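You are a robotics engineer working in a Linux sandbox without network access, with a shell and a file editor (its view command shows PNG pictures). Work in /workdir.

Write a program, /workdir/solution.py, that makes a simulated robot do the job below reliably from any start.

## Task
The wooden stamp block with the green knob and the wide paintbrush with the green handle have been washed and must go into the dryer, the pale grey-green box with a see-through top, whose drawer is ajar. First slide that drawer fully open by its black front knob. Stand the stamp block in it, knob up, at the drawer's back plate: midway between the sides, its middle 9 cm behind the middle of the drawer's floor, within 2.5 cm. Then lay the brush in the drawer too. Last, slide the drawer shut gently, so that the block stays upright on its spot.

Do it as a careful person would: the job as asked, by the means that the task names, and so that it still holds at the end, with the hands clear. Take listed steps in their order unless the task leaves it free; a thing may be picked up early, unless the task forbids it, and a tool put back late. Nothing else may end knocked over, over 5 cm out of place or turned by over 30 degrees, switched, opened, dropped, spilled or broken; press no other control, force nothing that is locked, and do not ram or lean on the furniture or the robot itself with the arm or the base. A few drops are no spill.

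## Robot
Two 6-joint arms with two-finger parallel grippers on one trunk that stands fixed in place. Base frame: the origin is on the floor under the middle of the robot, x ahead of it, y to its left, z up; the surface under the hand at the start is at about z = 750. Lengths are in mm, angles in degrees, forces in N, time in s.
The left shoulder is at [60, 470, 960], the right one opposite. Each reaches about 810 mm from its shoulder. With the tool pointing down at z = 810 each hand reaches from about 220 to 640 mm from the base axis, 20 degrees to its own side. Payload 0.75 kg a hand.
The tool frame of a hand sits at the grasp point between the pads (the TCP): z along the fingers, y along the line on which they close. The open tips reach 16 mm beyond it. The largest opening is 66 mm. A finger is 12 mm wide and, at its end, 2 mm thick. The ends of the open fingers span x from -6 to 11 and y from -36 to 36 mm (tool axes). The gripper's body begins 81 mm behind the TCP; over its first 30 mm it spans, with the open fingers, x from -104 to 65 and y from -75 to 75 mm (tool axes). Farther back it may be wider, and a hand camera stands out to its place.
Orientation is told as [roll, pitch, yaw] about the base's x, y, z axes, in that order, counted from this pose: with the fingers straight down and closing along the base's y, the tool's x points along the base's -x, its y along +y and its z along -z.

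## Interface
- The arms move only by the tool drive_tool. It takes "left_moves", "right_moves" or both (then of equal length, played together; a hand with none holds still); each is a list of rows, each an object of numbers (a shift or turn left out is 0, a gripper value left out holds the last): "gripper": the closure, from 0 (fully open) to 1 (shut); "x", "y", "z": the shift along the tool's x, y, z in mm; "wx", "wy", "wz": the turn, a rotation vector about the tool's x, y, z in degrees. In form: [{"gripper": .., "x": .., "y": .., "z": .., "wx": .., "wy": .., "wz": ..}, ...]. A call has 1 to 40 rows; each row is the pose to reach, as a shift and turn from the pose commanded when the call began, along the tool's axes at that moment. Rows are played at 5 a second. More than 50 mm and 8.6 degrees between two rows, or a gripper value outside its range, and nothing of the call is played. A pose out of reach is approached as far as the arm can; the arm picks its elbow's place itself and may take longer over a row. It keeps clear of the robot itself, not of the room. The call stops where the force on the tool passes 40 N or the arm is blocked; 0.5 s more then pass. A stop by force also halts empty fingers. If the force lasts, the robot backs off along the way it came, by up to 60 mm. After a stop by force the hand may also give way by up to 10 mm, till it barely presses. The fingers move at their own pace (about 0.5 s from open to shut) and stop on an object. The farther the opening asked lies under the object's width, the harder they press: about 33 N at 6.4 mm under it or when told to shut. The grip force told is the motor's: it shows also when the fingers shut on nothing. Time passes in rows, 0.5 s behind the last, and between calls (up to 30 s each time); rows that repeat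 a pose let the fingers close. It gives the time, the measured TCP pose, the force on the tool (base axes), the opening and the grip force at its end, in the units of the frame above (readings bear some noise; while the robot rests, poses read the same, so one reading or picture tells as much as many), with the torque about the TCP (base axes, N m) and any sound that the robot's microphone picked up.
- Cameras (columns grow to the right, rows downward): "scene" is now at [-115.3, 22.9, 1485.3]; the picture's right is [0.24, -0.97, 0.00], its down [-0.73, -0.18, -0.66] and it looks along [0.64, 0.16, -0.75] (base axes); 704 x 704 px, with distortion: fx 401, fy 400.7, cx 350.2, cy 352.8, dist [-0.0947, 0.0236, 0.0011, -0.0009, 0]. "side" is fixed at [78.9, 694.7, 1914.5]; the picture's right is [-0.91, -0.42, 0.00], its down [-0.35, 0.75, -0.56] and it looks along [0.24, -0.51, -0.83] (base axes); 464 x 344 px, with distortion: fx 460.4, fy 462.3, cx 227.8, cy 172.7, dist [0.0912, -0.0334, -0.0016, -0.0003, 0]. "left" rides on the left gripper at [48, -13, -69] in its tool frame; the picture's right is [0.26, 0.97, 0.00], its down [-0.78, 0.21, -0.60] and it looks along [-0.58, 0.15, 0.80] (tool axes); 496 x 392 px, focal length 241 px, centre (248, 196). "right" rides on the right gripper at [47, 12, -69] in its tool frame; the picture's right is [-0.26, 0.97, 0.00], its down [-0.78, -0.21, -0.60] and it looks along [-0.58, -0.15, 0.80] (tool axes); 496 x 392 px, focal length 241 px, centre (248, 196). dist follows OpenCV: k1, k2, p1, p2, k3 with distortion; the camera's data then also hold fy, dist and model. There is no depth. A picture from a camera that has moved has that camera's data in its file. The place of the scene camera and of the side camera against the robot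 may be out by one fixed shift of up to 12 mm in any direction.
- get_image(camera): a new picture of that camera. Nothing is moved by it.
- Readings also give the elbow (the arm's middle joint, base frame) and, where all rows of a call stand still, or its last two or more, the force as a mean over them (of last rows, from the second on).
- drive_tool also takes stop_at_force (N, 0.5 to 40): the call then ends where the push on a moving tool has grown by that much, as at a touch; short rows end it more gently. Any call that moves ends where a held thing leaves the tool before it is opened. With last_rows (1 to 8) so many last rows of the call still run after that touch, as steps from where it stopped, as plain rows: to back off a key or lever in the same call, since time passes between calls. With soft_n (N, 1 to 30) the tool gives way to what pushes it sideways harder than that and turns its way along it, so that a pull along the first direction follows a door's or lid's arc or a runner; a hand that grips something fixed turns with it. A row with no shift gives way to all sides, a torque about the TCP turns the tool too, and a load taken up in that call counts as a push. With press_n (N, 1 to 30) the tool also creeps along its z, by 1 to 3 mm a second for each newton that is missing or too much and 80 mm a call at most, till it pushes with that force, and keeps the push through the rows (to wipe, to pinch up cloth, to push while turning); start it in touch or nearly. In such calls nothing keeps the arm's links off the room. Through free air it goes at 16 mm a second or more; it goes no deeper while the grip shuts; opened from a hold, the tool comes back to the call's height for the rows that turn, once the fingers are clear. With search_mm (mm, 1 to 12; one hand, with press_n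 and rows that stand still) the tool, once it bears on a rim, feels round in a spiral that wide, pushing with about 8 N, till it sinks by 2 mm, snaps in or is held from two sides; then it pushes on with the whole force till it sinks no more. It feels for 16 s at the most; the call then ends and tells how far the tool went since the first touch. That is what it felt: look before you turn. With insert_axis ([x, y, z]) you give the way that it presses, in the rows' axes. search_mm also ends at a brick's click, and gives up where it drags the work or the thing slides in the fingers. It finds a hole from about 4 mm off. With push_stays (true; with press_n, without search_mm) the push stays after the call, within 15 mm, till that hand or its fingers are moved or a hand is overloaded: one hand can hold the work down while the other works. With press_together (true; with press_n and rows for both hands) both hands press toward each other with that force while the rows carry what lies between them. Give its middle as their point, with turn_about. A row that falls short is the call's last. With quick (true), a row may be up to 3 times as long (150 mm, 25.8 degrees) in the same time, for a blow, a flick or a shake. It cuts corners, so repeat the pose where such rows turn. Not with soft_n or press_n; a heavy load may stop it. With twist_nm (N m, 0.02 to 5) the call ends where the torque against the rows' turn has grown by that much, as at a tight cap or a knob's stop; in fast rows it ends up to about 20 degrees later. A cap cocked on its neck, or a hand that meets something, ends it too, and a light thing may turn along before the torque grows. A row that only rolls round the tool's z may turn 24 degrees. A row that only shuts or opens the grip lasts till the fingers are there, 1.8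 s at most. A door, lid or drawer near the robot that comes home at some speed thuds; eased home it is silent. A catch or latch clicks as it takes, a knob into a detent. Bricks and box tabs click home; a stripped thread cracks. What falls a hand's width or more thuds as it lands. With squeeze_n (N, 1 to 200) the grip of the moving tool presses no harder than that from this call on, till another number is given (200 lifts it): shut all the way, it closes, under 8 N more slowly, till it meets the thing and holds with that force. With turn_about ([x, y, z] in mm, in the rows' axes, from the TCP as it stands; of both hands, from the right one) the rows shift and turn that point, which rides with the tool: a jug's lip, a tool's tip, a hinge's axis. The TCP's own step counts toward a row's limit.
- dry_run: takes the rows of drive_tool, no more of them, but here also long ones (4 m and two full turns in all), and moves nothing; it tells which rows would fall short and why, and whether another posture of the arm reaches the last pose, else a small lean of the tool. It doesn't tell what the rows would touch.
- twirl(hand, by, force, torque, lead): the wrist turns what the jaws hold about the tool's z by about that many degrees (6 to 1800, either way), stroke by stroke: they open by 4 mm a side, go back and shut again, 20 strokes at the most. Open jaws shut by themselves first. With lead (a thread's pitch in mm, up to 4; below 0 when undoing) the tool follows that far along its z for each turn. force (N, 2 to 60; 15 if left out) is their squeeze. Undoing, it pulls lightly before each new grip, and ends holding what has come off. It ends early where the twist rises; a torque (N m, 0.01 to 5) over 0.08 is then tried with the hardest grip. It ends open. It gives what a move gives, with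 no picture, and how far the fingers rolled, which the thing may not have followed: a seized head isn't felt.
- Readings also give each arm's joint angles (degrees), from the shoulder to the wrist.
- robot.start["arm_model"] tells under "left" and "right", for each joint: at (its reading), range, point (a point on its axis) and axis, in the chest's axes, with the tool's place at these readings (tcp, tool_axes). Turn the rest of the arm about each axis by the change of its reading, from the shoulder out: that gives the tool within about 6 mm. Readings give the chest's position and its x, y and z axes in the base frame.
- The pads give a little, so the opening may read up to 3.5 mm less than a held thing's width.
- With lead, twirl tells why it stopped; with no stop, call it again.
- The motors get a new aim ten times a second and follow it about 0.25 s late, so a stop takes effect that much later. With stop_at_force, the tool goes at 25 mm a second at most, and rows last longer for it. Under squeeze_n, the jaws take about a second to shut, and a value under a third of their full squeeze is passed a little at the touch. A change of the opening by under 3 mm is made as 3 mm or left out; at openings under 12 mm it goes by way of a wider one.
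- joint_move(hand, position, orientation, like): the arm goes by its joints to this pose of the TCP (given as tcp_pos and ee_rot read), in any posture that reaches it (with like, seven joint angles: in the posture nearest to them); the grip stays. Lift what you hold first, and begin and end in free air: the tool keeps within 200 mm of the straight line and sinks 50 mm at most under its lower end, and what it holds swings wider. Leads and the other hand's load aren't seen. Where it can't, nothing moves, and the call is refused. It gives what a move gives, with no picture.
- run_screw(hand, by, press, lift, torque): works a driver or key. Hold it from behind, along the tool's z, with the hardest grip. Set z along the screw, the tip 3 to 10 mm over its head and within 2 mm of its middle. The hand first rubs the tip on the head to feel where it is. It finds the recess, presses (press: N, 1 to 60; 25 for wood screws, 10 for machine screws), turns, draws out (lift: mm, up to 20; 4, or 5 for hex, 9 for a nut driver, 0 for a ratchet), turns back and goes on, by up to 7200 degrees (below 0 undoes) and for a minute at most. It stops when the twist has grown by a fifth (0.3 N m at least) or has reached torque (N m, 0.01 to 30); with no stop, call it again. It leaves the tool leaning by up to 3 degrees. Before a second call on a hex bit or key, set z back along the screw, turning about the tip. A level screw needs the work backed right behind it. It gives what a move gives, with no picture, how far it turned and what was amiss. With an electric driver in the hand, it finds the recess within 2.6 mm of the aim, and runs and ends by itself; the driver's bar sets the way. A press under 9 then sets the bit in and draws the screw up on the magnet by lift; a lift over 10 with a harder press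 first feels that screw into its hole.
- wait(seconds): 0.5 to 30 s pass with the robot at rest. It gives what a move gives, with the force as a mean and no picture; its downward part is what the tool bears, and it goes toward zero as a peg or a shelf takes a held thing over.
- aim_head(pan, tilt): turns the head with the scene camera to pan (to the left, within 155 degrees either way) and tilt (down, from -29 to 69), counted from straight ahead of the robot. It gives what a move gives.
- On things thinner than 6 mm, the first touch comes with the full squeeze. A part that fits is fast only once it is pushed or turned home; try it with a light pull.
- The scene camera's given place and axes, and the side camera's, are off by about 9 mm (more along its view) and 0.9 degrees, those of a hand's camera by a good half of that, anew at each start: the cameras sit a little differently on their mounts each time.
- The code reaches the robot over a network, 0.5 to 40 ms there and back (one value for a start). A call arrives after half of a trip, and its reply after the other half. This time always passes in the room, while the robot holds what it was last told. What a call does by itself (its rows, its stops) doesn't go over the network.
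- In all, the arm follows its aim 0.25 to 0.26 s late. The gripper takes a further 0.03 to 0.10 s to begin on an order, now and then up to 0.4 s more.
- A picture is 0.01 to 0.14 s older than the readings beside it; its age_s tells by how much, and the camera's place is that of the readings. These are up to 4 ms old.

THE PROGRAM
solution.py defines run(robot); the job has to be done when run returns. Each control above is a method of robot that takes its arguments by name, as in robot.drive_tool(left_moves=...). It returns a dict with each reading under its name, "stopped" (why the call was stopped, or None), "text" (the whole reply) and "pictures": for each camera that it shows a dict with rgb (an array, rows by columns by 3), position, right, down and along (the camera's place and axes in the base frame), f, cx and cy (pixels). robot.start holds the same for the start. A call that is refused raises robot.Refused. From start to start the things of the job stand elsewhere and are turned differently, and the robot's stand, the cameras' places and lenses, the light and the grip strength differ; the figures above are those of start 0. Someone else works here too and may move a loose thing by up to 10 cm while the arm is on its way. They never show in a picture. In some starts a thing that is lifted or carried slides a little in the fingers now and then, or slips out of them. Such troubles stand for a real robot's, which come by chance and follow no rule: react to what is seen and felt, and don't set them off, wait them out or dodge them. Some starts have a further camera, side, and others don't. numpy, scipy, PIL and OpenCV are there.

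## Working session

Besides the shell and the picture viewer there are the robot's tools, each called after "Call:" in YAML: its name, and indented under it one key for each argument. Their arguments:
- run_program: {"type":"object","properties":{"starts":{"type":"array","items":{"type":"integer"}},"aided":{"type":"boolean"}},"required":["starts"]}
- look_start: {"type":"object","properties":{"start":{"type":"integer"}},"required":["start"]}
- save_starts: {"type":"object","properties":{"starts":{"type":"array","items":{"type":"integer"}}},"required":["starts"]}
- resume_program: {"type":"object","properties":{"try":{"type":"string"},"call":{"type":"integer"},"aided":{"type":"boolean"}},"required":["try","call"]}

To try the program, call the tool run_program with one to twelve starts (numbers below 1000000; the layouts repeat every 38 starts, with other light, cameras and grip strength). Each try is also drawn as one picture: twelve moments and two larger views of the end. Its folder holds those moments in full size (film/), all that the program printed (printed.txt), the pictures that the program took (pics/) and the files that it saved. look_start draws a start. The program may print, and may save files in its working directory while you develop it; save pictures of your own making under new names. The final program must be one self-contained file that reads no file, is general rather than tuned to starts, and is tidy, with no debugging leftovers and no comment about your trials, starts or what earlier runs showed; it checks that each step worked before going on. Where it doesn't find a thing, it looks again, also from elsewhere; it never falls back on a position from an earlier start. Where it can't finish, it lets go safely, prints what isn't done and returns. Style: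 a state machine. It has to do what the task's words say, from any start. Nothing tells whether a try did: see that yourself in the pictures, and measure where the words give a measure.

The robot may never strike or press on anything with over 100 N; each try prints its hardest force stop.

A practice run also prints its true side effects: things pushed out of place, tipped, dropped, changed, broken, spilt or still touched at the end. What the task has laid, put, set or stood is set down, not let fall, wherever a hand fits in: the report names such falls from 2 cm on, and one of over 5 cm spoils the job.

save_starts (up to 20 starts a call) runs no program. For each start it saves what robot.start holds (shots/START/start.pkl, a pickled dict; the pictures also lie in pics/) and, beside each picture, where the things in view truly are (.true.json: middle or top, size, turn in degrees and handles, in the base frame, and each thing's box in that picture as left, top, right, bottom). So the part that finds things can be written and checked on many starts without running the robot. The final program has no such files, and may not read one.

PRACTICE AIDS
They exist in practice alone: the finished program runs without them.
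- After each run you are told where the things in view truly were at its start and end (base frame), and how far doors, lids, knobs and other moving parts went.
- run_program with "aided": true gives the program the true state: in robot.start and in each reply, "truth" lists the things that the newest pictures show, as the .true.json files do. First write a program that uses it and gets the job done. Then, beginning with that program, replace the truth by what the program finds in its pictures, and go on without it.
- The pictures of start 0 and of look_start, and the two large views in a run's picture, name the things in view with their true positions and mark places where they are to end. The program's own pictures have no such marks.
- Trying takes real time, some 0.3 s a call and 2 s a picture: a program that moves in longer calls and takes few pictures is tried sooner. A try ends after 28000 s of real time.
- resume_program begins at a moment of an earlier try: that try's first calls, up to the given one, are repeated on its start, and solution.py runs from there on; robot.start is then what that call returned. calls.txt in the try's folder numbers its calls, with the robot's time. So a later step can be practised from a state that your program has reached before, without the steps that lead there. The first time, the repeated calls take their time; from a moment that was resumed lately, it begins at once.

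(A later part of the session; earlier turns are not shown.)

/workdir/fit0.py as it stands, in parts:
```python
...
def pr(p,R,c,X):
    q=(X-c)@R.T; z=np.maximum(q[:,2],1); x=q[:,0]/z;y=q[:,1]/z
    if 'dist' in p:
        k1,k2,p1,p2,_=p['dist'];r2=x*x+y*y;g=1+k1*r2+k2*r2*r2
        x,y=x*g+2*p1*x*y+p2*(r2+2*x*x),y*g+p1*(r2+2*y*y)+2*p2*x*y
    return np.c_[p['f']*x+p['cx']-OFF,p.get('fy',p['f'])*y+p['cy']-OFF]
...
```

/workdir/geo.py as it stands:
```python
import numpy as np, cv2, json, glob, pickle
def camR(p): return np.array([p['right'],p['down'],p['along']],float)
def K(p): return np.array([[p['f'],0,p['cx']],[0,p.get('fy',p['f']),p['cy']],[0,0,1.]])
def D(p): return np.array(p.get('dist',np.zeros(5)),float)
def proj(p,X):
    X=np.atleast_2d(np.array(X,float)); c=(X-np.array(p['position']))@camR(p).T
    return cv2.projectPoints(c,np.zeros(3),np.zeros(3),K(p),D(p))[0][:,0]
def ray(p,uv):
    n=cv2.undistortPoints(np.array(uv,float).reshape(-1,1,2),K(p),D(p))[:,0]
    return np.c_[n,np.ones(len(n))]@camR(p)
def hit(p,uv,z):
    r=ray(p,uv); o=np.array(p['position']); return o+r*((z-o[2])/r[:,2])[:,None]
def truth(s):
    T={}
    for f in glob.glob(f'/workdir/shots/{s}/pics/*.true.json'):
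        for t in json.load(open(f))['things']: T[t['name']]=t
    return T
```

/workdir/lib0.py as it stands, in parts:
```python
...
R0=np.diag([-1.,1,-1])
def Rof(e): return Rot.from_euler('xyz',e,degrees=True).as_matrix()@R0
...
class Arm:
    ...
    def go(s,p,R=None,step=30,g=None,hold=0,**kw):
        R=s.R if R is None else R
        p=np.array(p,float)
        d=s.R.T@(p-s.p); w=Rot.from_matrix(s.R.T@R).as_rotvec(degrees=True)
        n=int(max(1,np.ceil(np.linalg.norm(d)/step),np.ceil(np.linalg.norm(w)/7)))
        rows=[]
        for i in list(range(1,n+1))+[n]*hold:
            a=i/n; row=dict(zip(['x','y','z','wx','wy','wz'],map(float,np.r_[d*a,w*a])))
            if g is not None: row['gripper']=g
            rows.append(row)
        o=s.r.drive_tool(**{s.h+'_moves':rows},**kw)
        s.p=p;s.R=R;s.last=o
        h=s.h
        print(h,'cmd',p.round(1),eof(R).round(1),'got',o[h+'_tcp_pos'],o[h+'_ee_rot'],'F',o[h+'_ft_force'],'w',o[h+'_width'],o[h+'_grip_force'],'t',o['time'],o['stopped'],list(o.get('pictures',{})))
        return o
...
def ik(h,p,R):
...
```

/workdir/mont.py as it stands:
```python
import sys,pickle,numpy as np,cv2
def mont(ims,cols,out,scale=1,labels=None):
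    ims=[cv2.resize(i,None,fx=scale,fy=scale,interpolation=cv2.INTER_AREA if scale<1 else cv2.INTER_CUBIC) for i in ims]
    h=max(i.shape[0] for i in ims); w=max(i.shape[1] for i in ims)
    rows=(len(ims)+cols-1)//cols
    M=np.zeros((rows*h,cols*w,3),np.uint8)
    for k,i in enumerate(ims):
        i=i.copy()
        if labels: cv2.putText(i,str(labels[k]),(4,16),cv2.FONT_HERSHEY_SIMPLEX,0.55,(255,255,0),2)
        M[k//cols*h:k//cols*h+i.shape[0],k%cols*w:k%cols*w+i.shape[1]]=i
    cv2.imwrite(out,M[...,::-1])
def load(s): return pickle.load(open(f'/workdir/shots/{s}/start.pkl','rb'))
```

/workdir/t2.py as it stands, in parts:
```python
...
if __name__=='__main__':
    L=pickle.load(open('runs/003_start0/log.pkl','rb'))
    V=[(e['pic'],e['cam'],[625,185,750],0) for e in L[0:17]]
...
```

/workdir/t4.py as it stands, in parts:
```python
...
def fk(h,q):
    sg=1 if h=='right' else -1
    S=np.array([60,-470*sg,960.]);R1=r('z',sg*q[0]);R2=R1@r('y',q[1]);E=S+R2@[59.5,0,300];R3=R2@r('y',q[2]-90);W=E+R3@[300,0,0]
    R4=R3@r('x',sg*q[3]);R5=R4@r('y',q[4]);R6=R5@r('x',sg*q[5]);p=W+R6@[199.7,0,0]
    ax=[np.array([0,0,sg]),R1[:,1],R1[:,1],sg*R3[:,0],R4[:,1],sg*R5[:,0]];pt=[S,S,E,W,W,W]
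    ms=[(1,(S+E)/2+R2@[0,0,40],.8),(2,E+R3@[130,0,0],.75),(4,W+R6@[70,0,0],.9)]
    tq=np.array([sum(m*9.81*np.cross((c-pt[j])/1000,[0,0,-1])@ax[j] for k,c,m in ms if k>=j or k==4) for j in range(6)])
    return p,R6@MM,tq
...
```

```bash
cd /workdir; cat > t5.py <<'E'
import pickle,numpy as np
from lib0 import *
exec(open('t4.py').read().split('cam=np')[0].split("C=pickle")[0]);exec('MM='+open('t4.py').read().split('cam=np')[0].split("MM=")[1])
I=[0,1,3,4,5,6]
for s in(0,6,16,36):
    L=pickle.load(open(f'runs/004_start{s}/log.pkl','rb'));rows=[]
    for a,b in zip(L,L[1:]):
        h=b['cam']
        if a['cam']!=h: continue
        qc=ik(h,*b['cmd'])[I];w=Rot.from_matrix(a['cmd'][1].T@b['cmd'][1]).as_rotvec()
        path=np.array([ik(h,a['cmd'][0]+(b['cmd'][0]-a['cmd'][0])*t,a['cmd'][1]@Rot.from_rotvec(w*t).as_matrix())[I] for t in np.linspace(0,1,11)])
        dq=path[-1]-path[-4]; mono=np.sign(path[-1]-path[-2])==np.sign(dq)
        q=np.array(b['state'][h+'_joint angles'])[I];rows.append((h,q-qc,dq*mono,fk(h,q)[2]))
    for h in('left','right'):
        R=[r_ for r_ in rows if r_[0]==h];off=np.array([r_[1] for r_ in R]);dq=np.array([r_[2] for r_ in R]);tq=np.array([r_[3] for r_ in R])
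        t=''
        for j in range(6):
            a=dq[:,j]>1.5;b=dq[:,j]<-1.5
            f=lambda m:'%5.2f(%.2f)'%(off[m,j].mean(),off[m,j].std()) if m.any() else '     -     '
            t+=' | '+f(a)+' '+f(b)
        print(s,h[0],t)
        if h=='left' and s in(0,16):
            for j in(1,2):
              for sg in(1,-1):
                m=dq[:,j]*sg>1.5;print('   j',j,sg,sorted([(round(float(x),1),round(float(y),1),round(float(z))) for x,y,z in zip(tq[m,j],off[m,j],dq[m,j])]))
E
python3 t5.py
```

```text
0 l  | -0.23(0.13)  0.27(0.13) | -0.41(0.40)  1.26(0.36) | -0.48(0.17)  0.42(0.42) | -0.18(0.12)  0.20(0.19) | -0.13(0.26)  0.31(0.20) | -0.31(0.22)  0.29(0.32)
   j 1 1 [(5.1, -0.6, 5), (5.2, -0.5, 5), (7.3, -0.8, 10), (7.3, -0.5, 6), (7.4, -0.6, 6), (7.8, 0.1, 16), (8.0, -0.6, 13), (8.0, 0.5, 2), (8.5, -0.2, 6), (8.7, -0.8, 6)]
   j 1 -1 [(2.5, 0.7, -12), (3.4, 1.0, -4), (3.5, 1.1, -4), (5.0, 1.5, -6), (6.9, 1.6, -3), (7.0, 1.7, -2)]
   j 2 1 [(3.1, -0.1, 21), (3.2, -0.7, 6), (3.3, -0.5, 6), (3.4, -0.7, 13), (3.4, -0.5, 2), (3.5, -0.5, 10), (3.5, -0.4, 5)]
   j 2 -1 [(3.3, 0.3, -4), (3.3, 0.5, -6), (3.4, 0.5, -9), (3.5, -0.0, -4), (3.5, 0.6, -27), (3.5, 1.2, -11), (3.6, -0.4, -29), (3.6, 0.1, -6), (3.6, 0.1, -4), (3.6, 0.6, -15), (3.6, 0.7, -7), (3.6, 0.9, -16)]
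0 r  | -0.02(0.15)  0.23(0.01) | -0.91(0.29)  1.69(0.04) | -0.29(0.14)  0.59(0.45) | -0.13(0.03) -0.02(0.11) | -0.22(0.28)  0.39(0.18) | -0.13(0.29)  0.19(0.10)
6 l  | -0.07(0.19)  0.37(0.15) | -0.30(0.21)  1.27(0.56) | -0.43(0.22)  0.64(0.27) | -0.45(0.11) -0.24(0.17) | -0.08(0.24)  0.45(0.20) |  0.06(0.20)  0.41(0.25)
6 r  | -0.22(0.10) -0.04(0.10) | -0.67(0.50)  1.68(0.05) | -0.41(0.31)  0.25(0.93) | -0.06(0.22)  0.19(0.12) | -0.09(0.55)  0.55(0.18) | -0.30(0.15)  0.10(0.14)
16 l  | -0.11(0.16)  0.12(0.09) | -0.30(0.29)  1.54(0.56) | -0.61(0.23)  0.35(0.40) | -0.18(0.17)  0.22(0.21) | -0.03(0.27)  0.40(0.19) | -0.22(0.28)  0.17(0.11)
   j 1 1 [(5.7, -0.7, 5), (6.0, -0.6, 5), (7.4, -0.4, 6), (8.2, -0.4, 7), (8.2, -0.3, 7), (8.2, -0.2, 12), (8.6, -0.6, 19), (8.6, 0.0, 3), (8.6, 0.1, 6), (9.3, 0.1, 8)]
   j 1 -1 [(3.3, 0.8, -11), (4.2, 1.1, -4), (4.2, 1.2, -3), (5.6, 1.5, -6), (7.9, 2.2, -2), (8.2, 2.4, -4)]
   j 2 1 [(3.1, -0.5, 22), (3.2, -0.6, 6), (3.3, -0.6, 5), (3.4, -0.7, 14), (3.4, -0.4, 2), (3.5, -1.1, 8), (3.5, -0.3, 5)]
   j 2 -1 [(3.4, 0.5, -7), (3.4, 0.5, -6), (3.5, -0.3, -12), (3.5, -0.0, -18), (3.5, 0.5, -6), (3.5, 0.6, -10), (3.6, -0.2, -8), (3.6, 0.0, -10), (3.6, 0.3, -21), (3.6, 0.4, -11), (3.6, 0.8, -6), (3.6, 1.1, -35)]
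16 r  | -0.16(0.04)  0.10(0.10) | -0.61(0.14)  1.55(0.06) | -0.64(0.02)  0.39(0.28) |  0.15(0.02)  0.16(0.04) | -0.09(0.23)  0.45(0.14) | -0.44(0.03)  0.06(0.21)
36 l  | -0.05(0.12)  0.18(0.13) | -0.12(0.38)  1.49(0.36) | -0.43(0.23)  0.07(0.63) | -0.26(0.13) -0.07(0.09) |  0.02(0.42)  0.42(0.21) | -0.23(0.24)  0.16(0.18)
36 r  | -0.31(0.09)  0.11(0.10) | -0.21(0.53)      -      |      -      -0.20(0.85) |  0.20(0.01)  0.38(0.04) |  0.38(0.62)  1.08(0.00) | -0.57(0.07)  0.03(0.05)
```

```bash
cd /workdir; cat > t6.py <<'E'
from mont import *
from fit0 import *
from lib0 import Rof
np.set_printoptions(suppress=True,precision=2,linewidth=200)
L=pickle.load(open('runs/003_start0/log.pkl','rb'))
V=[(e['pic'],'left',e['state'],0) for e in L[19:22]+L[13:15]]
for s in range(38):
    d=load(s)
    for h in('left','right'): V.append((d['pictures'][h],h,d,1+2*s+(h=='right')))
def lines(s,h):
    xa,xb,zt,a,b,c,t,dy=s;P=[];T=[];I=[];h=h+dy
    for sg in(1,-1):
        for p,q,i,n in(((xa,h,zt-2),(xa-a*35,h,zt-35),(1,0,0),14),((xa+1.5,h,zt),(xb-1.5,h,zt),(0,0,-1),6),((xb+b*2,h+t+c*2,zt-2),(xb+b*35,h+t+c*35,zt-35),(-1,0,0),14)):
            p=np.array(p)*[1,sg,1];q=np.array(q)*[1,sg,1];k=np.linspace(0,1,n)[:,None]
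            P.append(p+k*(q-p));T.append(np.tile((q-p)/np.linalg.norm(q-p),(n,1)));I.append(np.tile(i,(n,1)))
    return np.vstack(P),np.vstack(T),np.vstack(I)*1.
def fitf(p,h,st,s):
    Rt=Rof(st[h+'_ee_rot']);R0=Rot.from_matrix(camR(p)@Rt).as_matrix();c0=np.array([47.6,-12.5 if h=='left' else 12.5,-69.7]);hw=st[h+'_width']/2
    F=cv2.GaussianBlur(p['rgb'][...,0].astype(np.float32),(0,0),.8)+20;x=np.zeros(6)
    P,T,I=lines(s,hw)
    pose=lambda x:(R0@Rot.from_rotvec(x[:3],degrees=True).as_matrix().T,c0+x[3:])
    for rng in(30,22,14,8,4,3):
        R,c=pose(x);u=pr(p,R,c,P);t=pr(p,R,c,P+T)-u;i=pr(p,R,c,P+I)-u
        n=np.c_[-t[:,1],t[:,0]];n/=np.linalg.norm(n,axis=1)[:,None];n*=-np.sign((n*i).sum(1))[:,None]
        d=np.arange(-rng-1,rng+1.01,.5);q=u[:,None]+n[:,None]*d[None,:,None]
        Vv=map_coordinates(F,[q[...,1],q[...,0]],order=1,mode='nearest');G=(Vv[:,4:]-Vv[:,:-4])/Vv.max(1)[:,None];dd=d[2:-2]
        j=np.clip(G.argmax(1),1,len(dd)-2);r=np.arange(len(j));g=G[r,j];a,b=G[r,j-1],G[r,j+1]
        q=u+n*(dd[j]+.5*np.clip(.5*(a-b)/np.minimum(a-2*g+b,-1e-9),-1,1))[:,None];ok=(g>.12)&(u[:,0]>3)&(u[:,0]<492)&(u[:,1]<388)
        res=lambda x:np.r_[((pr(p,*pose(x),P[ok])-q[ok])*n[ok]).sum(1),x[:3]/.4,x[3:]/5]
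        x=least_squares(res,x,loss='cauchy',f_scale=rng/4).x
    r=res(x)[:-6]
    return dict(p=p,x=x,ok=ok,q=q,n=n,pose=pose,hw=hw,inl=(abs(r)<1).sum(),rms=np.median(abs(r)),h=h)
s=np.array([-6,6,16,.2,.4,.25,2,0.])
for it in range(3):
    Fs=[(fitf(p,h,st,s),g) for p,h,st,g in V];Fs=[(f,g) for f,g in Fs if f['inl']>(40 if it==0 else 55)]
    gs=sorted({g for f,g in Fs})
    def res(z):
        o=[]
        for f,g in Fs:
            x=z[8+6*gs.index(g):][:6];P=lines(z[:8],f['hw'])[0];ok=f['ok']
            o.append(((pr(f['p'],*f['pose'](x),P[ok])-f['q'][ok])*f['n'][ok]).sum(1)*2)
        X=z[8:].reshape(-1,6)
        return np.r_[np.concatenate(o),(X/[.3,.3,.3,3,3,3]).ravel(),(z[2]-16)*3,(z[0]+z[1])*1,z[7]*2]
    x0=np.r_[s,np.concatenate([[f['x'] for f,g in Fs if g==k][0] for k in gs])]
    o=least_squares(res,x0,loss='soft_l1',max_nfev=8);s=o.x[:8];X=o.x[8:].reshape(-1,6)
    print(len(Fs),s,'mean',X.mean(0),'sd',X.std(0),np.median([f['rms'] for f,g in Fs]),'start0',X[0])
E
time python3 t6.py
```

```text
2 [-3.58  7.42 16.14  0.42  0.2   0.25  1.31  0.  ] mean [ 7.11  0.18  0.66 -3.91  8.45  3.72] sd [0.12 0.04 1.77 2.69 3.04 8.07] 0.2896621479288167 start0 [ 7.24  0.14  2.43 -1.22 11.49 -4.35]Traceback (most recent call last):
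  File "/workdir/t6.py", line 44, in <module>
    x0=np.r_[s,np.concatenate([[f['x'] for f,g in Fs if g==k][0] for k in gs])]
               ~~~~~~~~~~~~~~^^^^^^^^^^^^^^^^^^^^^^^^^^^^^^^^^^^^^^^^^^^^^^^^^
ValueError: need at least one array to concatenate

real	0m13.283s
user	0m12.571s
sys	0m0.601s
```

```bash
cd /workdir; cat > t7.py <<'E'
from mont import *
from fit0 import *
from lib0 import Rof
np.set_printoptions(suppress=True,precision=1,linewidth=200)
L=pickle.load(open('runs/003_start0/log.pkl','rb'))
e=L[23];p=e['pic'];Rt=Rof(e['state']['left_ee_rot']);R=camR(p)@Rt
def rr(X,Y): 
    u=X/2.5+60;v=Y/2.5+90; return np.array([(u-248)/241.2,(v-196)/241.2,1])@R
def tri(obs):
    A=np.zeros((3,3));b=np.zeros(3)
    for (X,Y),y in obs:
        d=rr(X,Y);d/=np.linalg.norm(d);M=np.eye(3)-np.outer(d,d);A+=M;b+=M@(np.array([47.6,-12.5,-69.5])-[0,y,0])
    return np.linalg.solve(A,b)
A=tri([((263,143),-33),((671,232),33),((374,157),-16.55),((577,213),16.55)]);B=tri([((264,82),-33),((697,182),33),((382,108),-16.55),((599,160),16.55)])
print(A,B)
c=np.array([47.6,-12.5,-69.5])
def onplane(X,Y,y): d=rr(X,Y);return c+d*(y+A[1]-c[1])/d[1]
for q,y in(((750,598),33),((949,342),33),((735,293),33),((0,598),-33),((0,300),-33),((626,598),16.55),((860,395),16.55),((949,408),16.55),((636,350),0),((730,362),0),((825,450),0),((845,560),0)): print(q,onplane(*q,y))
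# outer +x edge: intersection of the silhouette planes of both fingers
def plane(p1,p2,y,sg):
    n=np.cross(rr(*p1),rr(*p2));n/=np.linalg.norm(n);o=c-[0,y+A[1],0];return n*[1,sg,1],n@o
Pl=[plane((255,74),(0,91),-33,-1),plane((703,180),(949,310),33,1),plane((372,104),(0,164),-16.55,-1),plane((606,162),(949,352),16.55,1),plane((490,134),(215,245),0,-1),plane((500,134),(800,355),0,1)]
for z in(16,0,-20,-35):
    M=np.array([n[:2] for n,d in Pl]);b=np.array([d-n[2]*z for n,d in Pl]);s=np.linalg.lstsq(M,b,rcond=None)[0];print(z,s,M@s-b)
E
python3 t7.py
```

```text
[ 2.9  0.9 13.5] [12.2  0.6 13.2]
(750, 598) [ -9.6  33.9 -39. ]
(949, 342) [ 24.6  33.9 -34.1]
(735, 293) [ 8.3 33.9 -8.6]
(0, 598) [ -1.3 -32.1 -50.3]
(0, 300) [ 20.1 -32.1 -43.7]
(626, 598) [ -6.5  17.4 -42.3]
(860, 395) [ 26.7  17.4 -45.1]
(949, 408) [ 30.5  17.4 -49.2]
(636, 350) [ 29.4   0.9 -48.2]
(730, 362) [ 34.6   0.9 -53.9]
(825, 450) [ 36.4   0.9 -59. ]
(845, 560) [ 35.2   0.9 -61.6]
16 [12.5 -1.6] [ 0.   0.4 -0.1 -0.4  0.  -0. ]
0 [15.7  5.4] [ 0.1  0.3 -0.2 -0.1 -0.1 -0.4]
-20 [19.6 14.1] [ 0.1  0.2 -0.4  0.3 -0.2 -0.8]
-35 [22.5 20.7] [ 0.2  0.1 -0.5  0.6 -0.3 -1.1]
```

```bash
cd /workdir; sed -i 's/^s=np.array(\[-6.*/s=np.array([-1.5,8,16,.24,.21,.42,.5,0.])/; s/,(z\[0\]+z\[1\])\*1,/,/; s/(z\[2\]-16)\*3/(z[2]-16)*.3/' t6.py; sed -i 's/for it in range(3)/for it in range(2)/' t6.py; time python3 t6.py
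```

```text
77 [-4.18  7.52 19.24  0.16  0.25  0.28 -2.3   1.1 ] mean [ 0.1  -0.03 -0.    0.22 -0.18  0.04] sd [1.14 0.44 0.25 3.88 2.76 5.43] 0.2484670535907545 start0 [ 1.26 -0.19  0.39 -4.31  1.15  3.27]
64 [-1.82  8.93 14.61  0.16  0.26  0.26 -0.76 -0.57] mean [-0.14 -0.05 -0.04  0.05 -0.53 -0.19] sd [1.43 0.49 0.42 3.72 3.27 5.2 ] 0.13966555428327335 start0 [ 1.6  -0.54  0.74 -3.73  2.52  3.16]
real	2m3.570s
user	2m7.633s
sys	0m0.584s
```

```bash
cd /workdir; python3 - <<'E'
src=open('t6.py').read().split('s=np.array([-1.5')[0].replace('x[:3]/.4','x[:3]/.05').replace("res=lambda x:np.r_[((pr(p,*pose(x),P[ok])-q[ok])*n[ok]).sum(1),x[:3]/.05,x[3:]/5]","res=lambda x:np.r_[((pr(p,*pose(np.r_[0,0,0,x[3:]]),P[ok])-q[ok])*n[ok]).sum(1),x[:3]/.05,x[3:]/8]")
src+='''
s=np.array([-1.5,8,16,.2,.23,.35,0,0.])
for it in range(4):
    Fa=[(fitf(p,h,st,s),g) for p,h,st,g in V];Fs=[(f,g) for f,g in Fa if f['inl']>(35 if it==0 else 50)]
    A=np.diag([0,0,0,0,0,0,.1,0.]);b=np.zeros(8)
    for g in sorted({g for f,g in Fs}):
        G=[f for f,k in Fs if k==g];x0=G[0]['x']
        def res(z):
            x=x0+z[:6]
            return np.r_[np.concatenate([((pr(f['p'],*f['pose'](x),lines(s+z[6:],f['hw'])[0][f['ok']])-f['q'][f['ok']])*f['n'][f['ok']]).sum(1) for f in G]),x/[.3,.3,.3,4,4,4]]
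        r=res(np.zeros(14));J=np.array([(res(e*.001)-r)/.001 for e in np.eye(14)]).T
        w=1/(1+(r/.7)**2);w[-6:]=1;H=J.T@(J*w[:,None]);gg=J.T@(r*w);Hi=np.linalg.inv(H[:6,:6]);A+=H[6:,6:]-H[6:,:6]@Hi@H[:6,6:];b+=gg[6:]-H[6:,:6]@Hi@gg[:6]
    s=s-np.linalg.solve(A,b);X=np.array([f['x'][3:] for f,g in Fs if g])
    print(len(Fs),s.round(3).tolist(),np.sqrt(np.diag(np.linalg.inv(A))),'mean',X.mean(0),'sd',X.std(0),np.median([f['rms'] for f,g in Fs]),Fs[0][0]['x'][3:])
ims=[]
for f,g in Fa[:2]+Fa[10:14]:
    im=cv2.resize(f['p']['rgb'],None,fx=2,fy=2)
    for a,o in zip(pr(f['p'],*f['pose'](f['x']),lines(s,f['hw'])[0]),f['ok']): cv2.circle(im,tuple(((a+.5)*2).astype(int).tolist()),2,(255,0,255) if o else (0,128,255),-1)
    ims.append(im[160:600,100:900])
mont(ims,2,'v/a.png')
'''
open('t8.py','w').write(src)
E
time python3 t8.py
```

```text
78 [-2.578, 7.984, 17.235, 0.185, 0.227, 0.364, -1.259, 0.271] [0.54 0.52 0.66 0.   0.   0.01 0.33 0.18] mean [ 0.34 -0.11 -1.03] sd [4.3  2.92 5.08] 0.4123194516940146 [-4.64 -0.52  2.52]
34 [7.369, 16.623, 0.006, 0.178, 0.233, 0.345, -2.347, -6.228] [2.64 2.15 4.54 0.   0.01 0.02 0.52 1.72] mean [-0.35  0.34  0.  ] sd [4.36 2.57 5.02] 0.3408942928422639 [-4.71 -0.7   3.57]
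17 [8.154, 17.422, -2.171, 0.172, 0.233, 0.346, -3.068, -7.011] [3.93 3.13 6.64 0.   0.01 0.02 0.62 2.53] mean [ 0.35 -1.4   0.27] sd [3.83 4.74 4.58] 0.3567736133577383 [-0.5  -5.19  0.77]
10 [7.086, 16.745, 0.554, 0.167, 0.239, 0.33, -3.623, -6.27] [5.31 4.2  9.1  0.   0.01 0.03 0.89 3.44] mean [-0.08 -1.98 -0.67] sd [3.47 5.31 4.6 ] 0.3064970335844241 [-0.82 -5.45  0.56]
real	0m17.853s
user	0m17.126s
sys	0m0.544s
```

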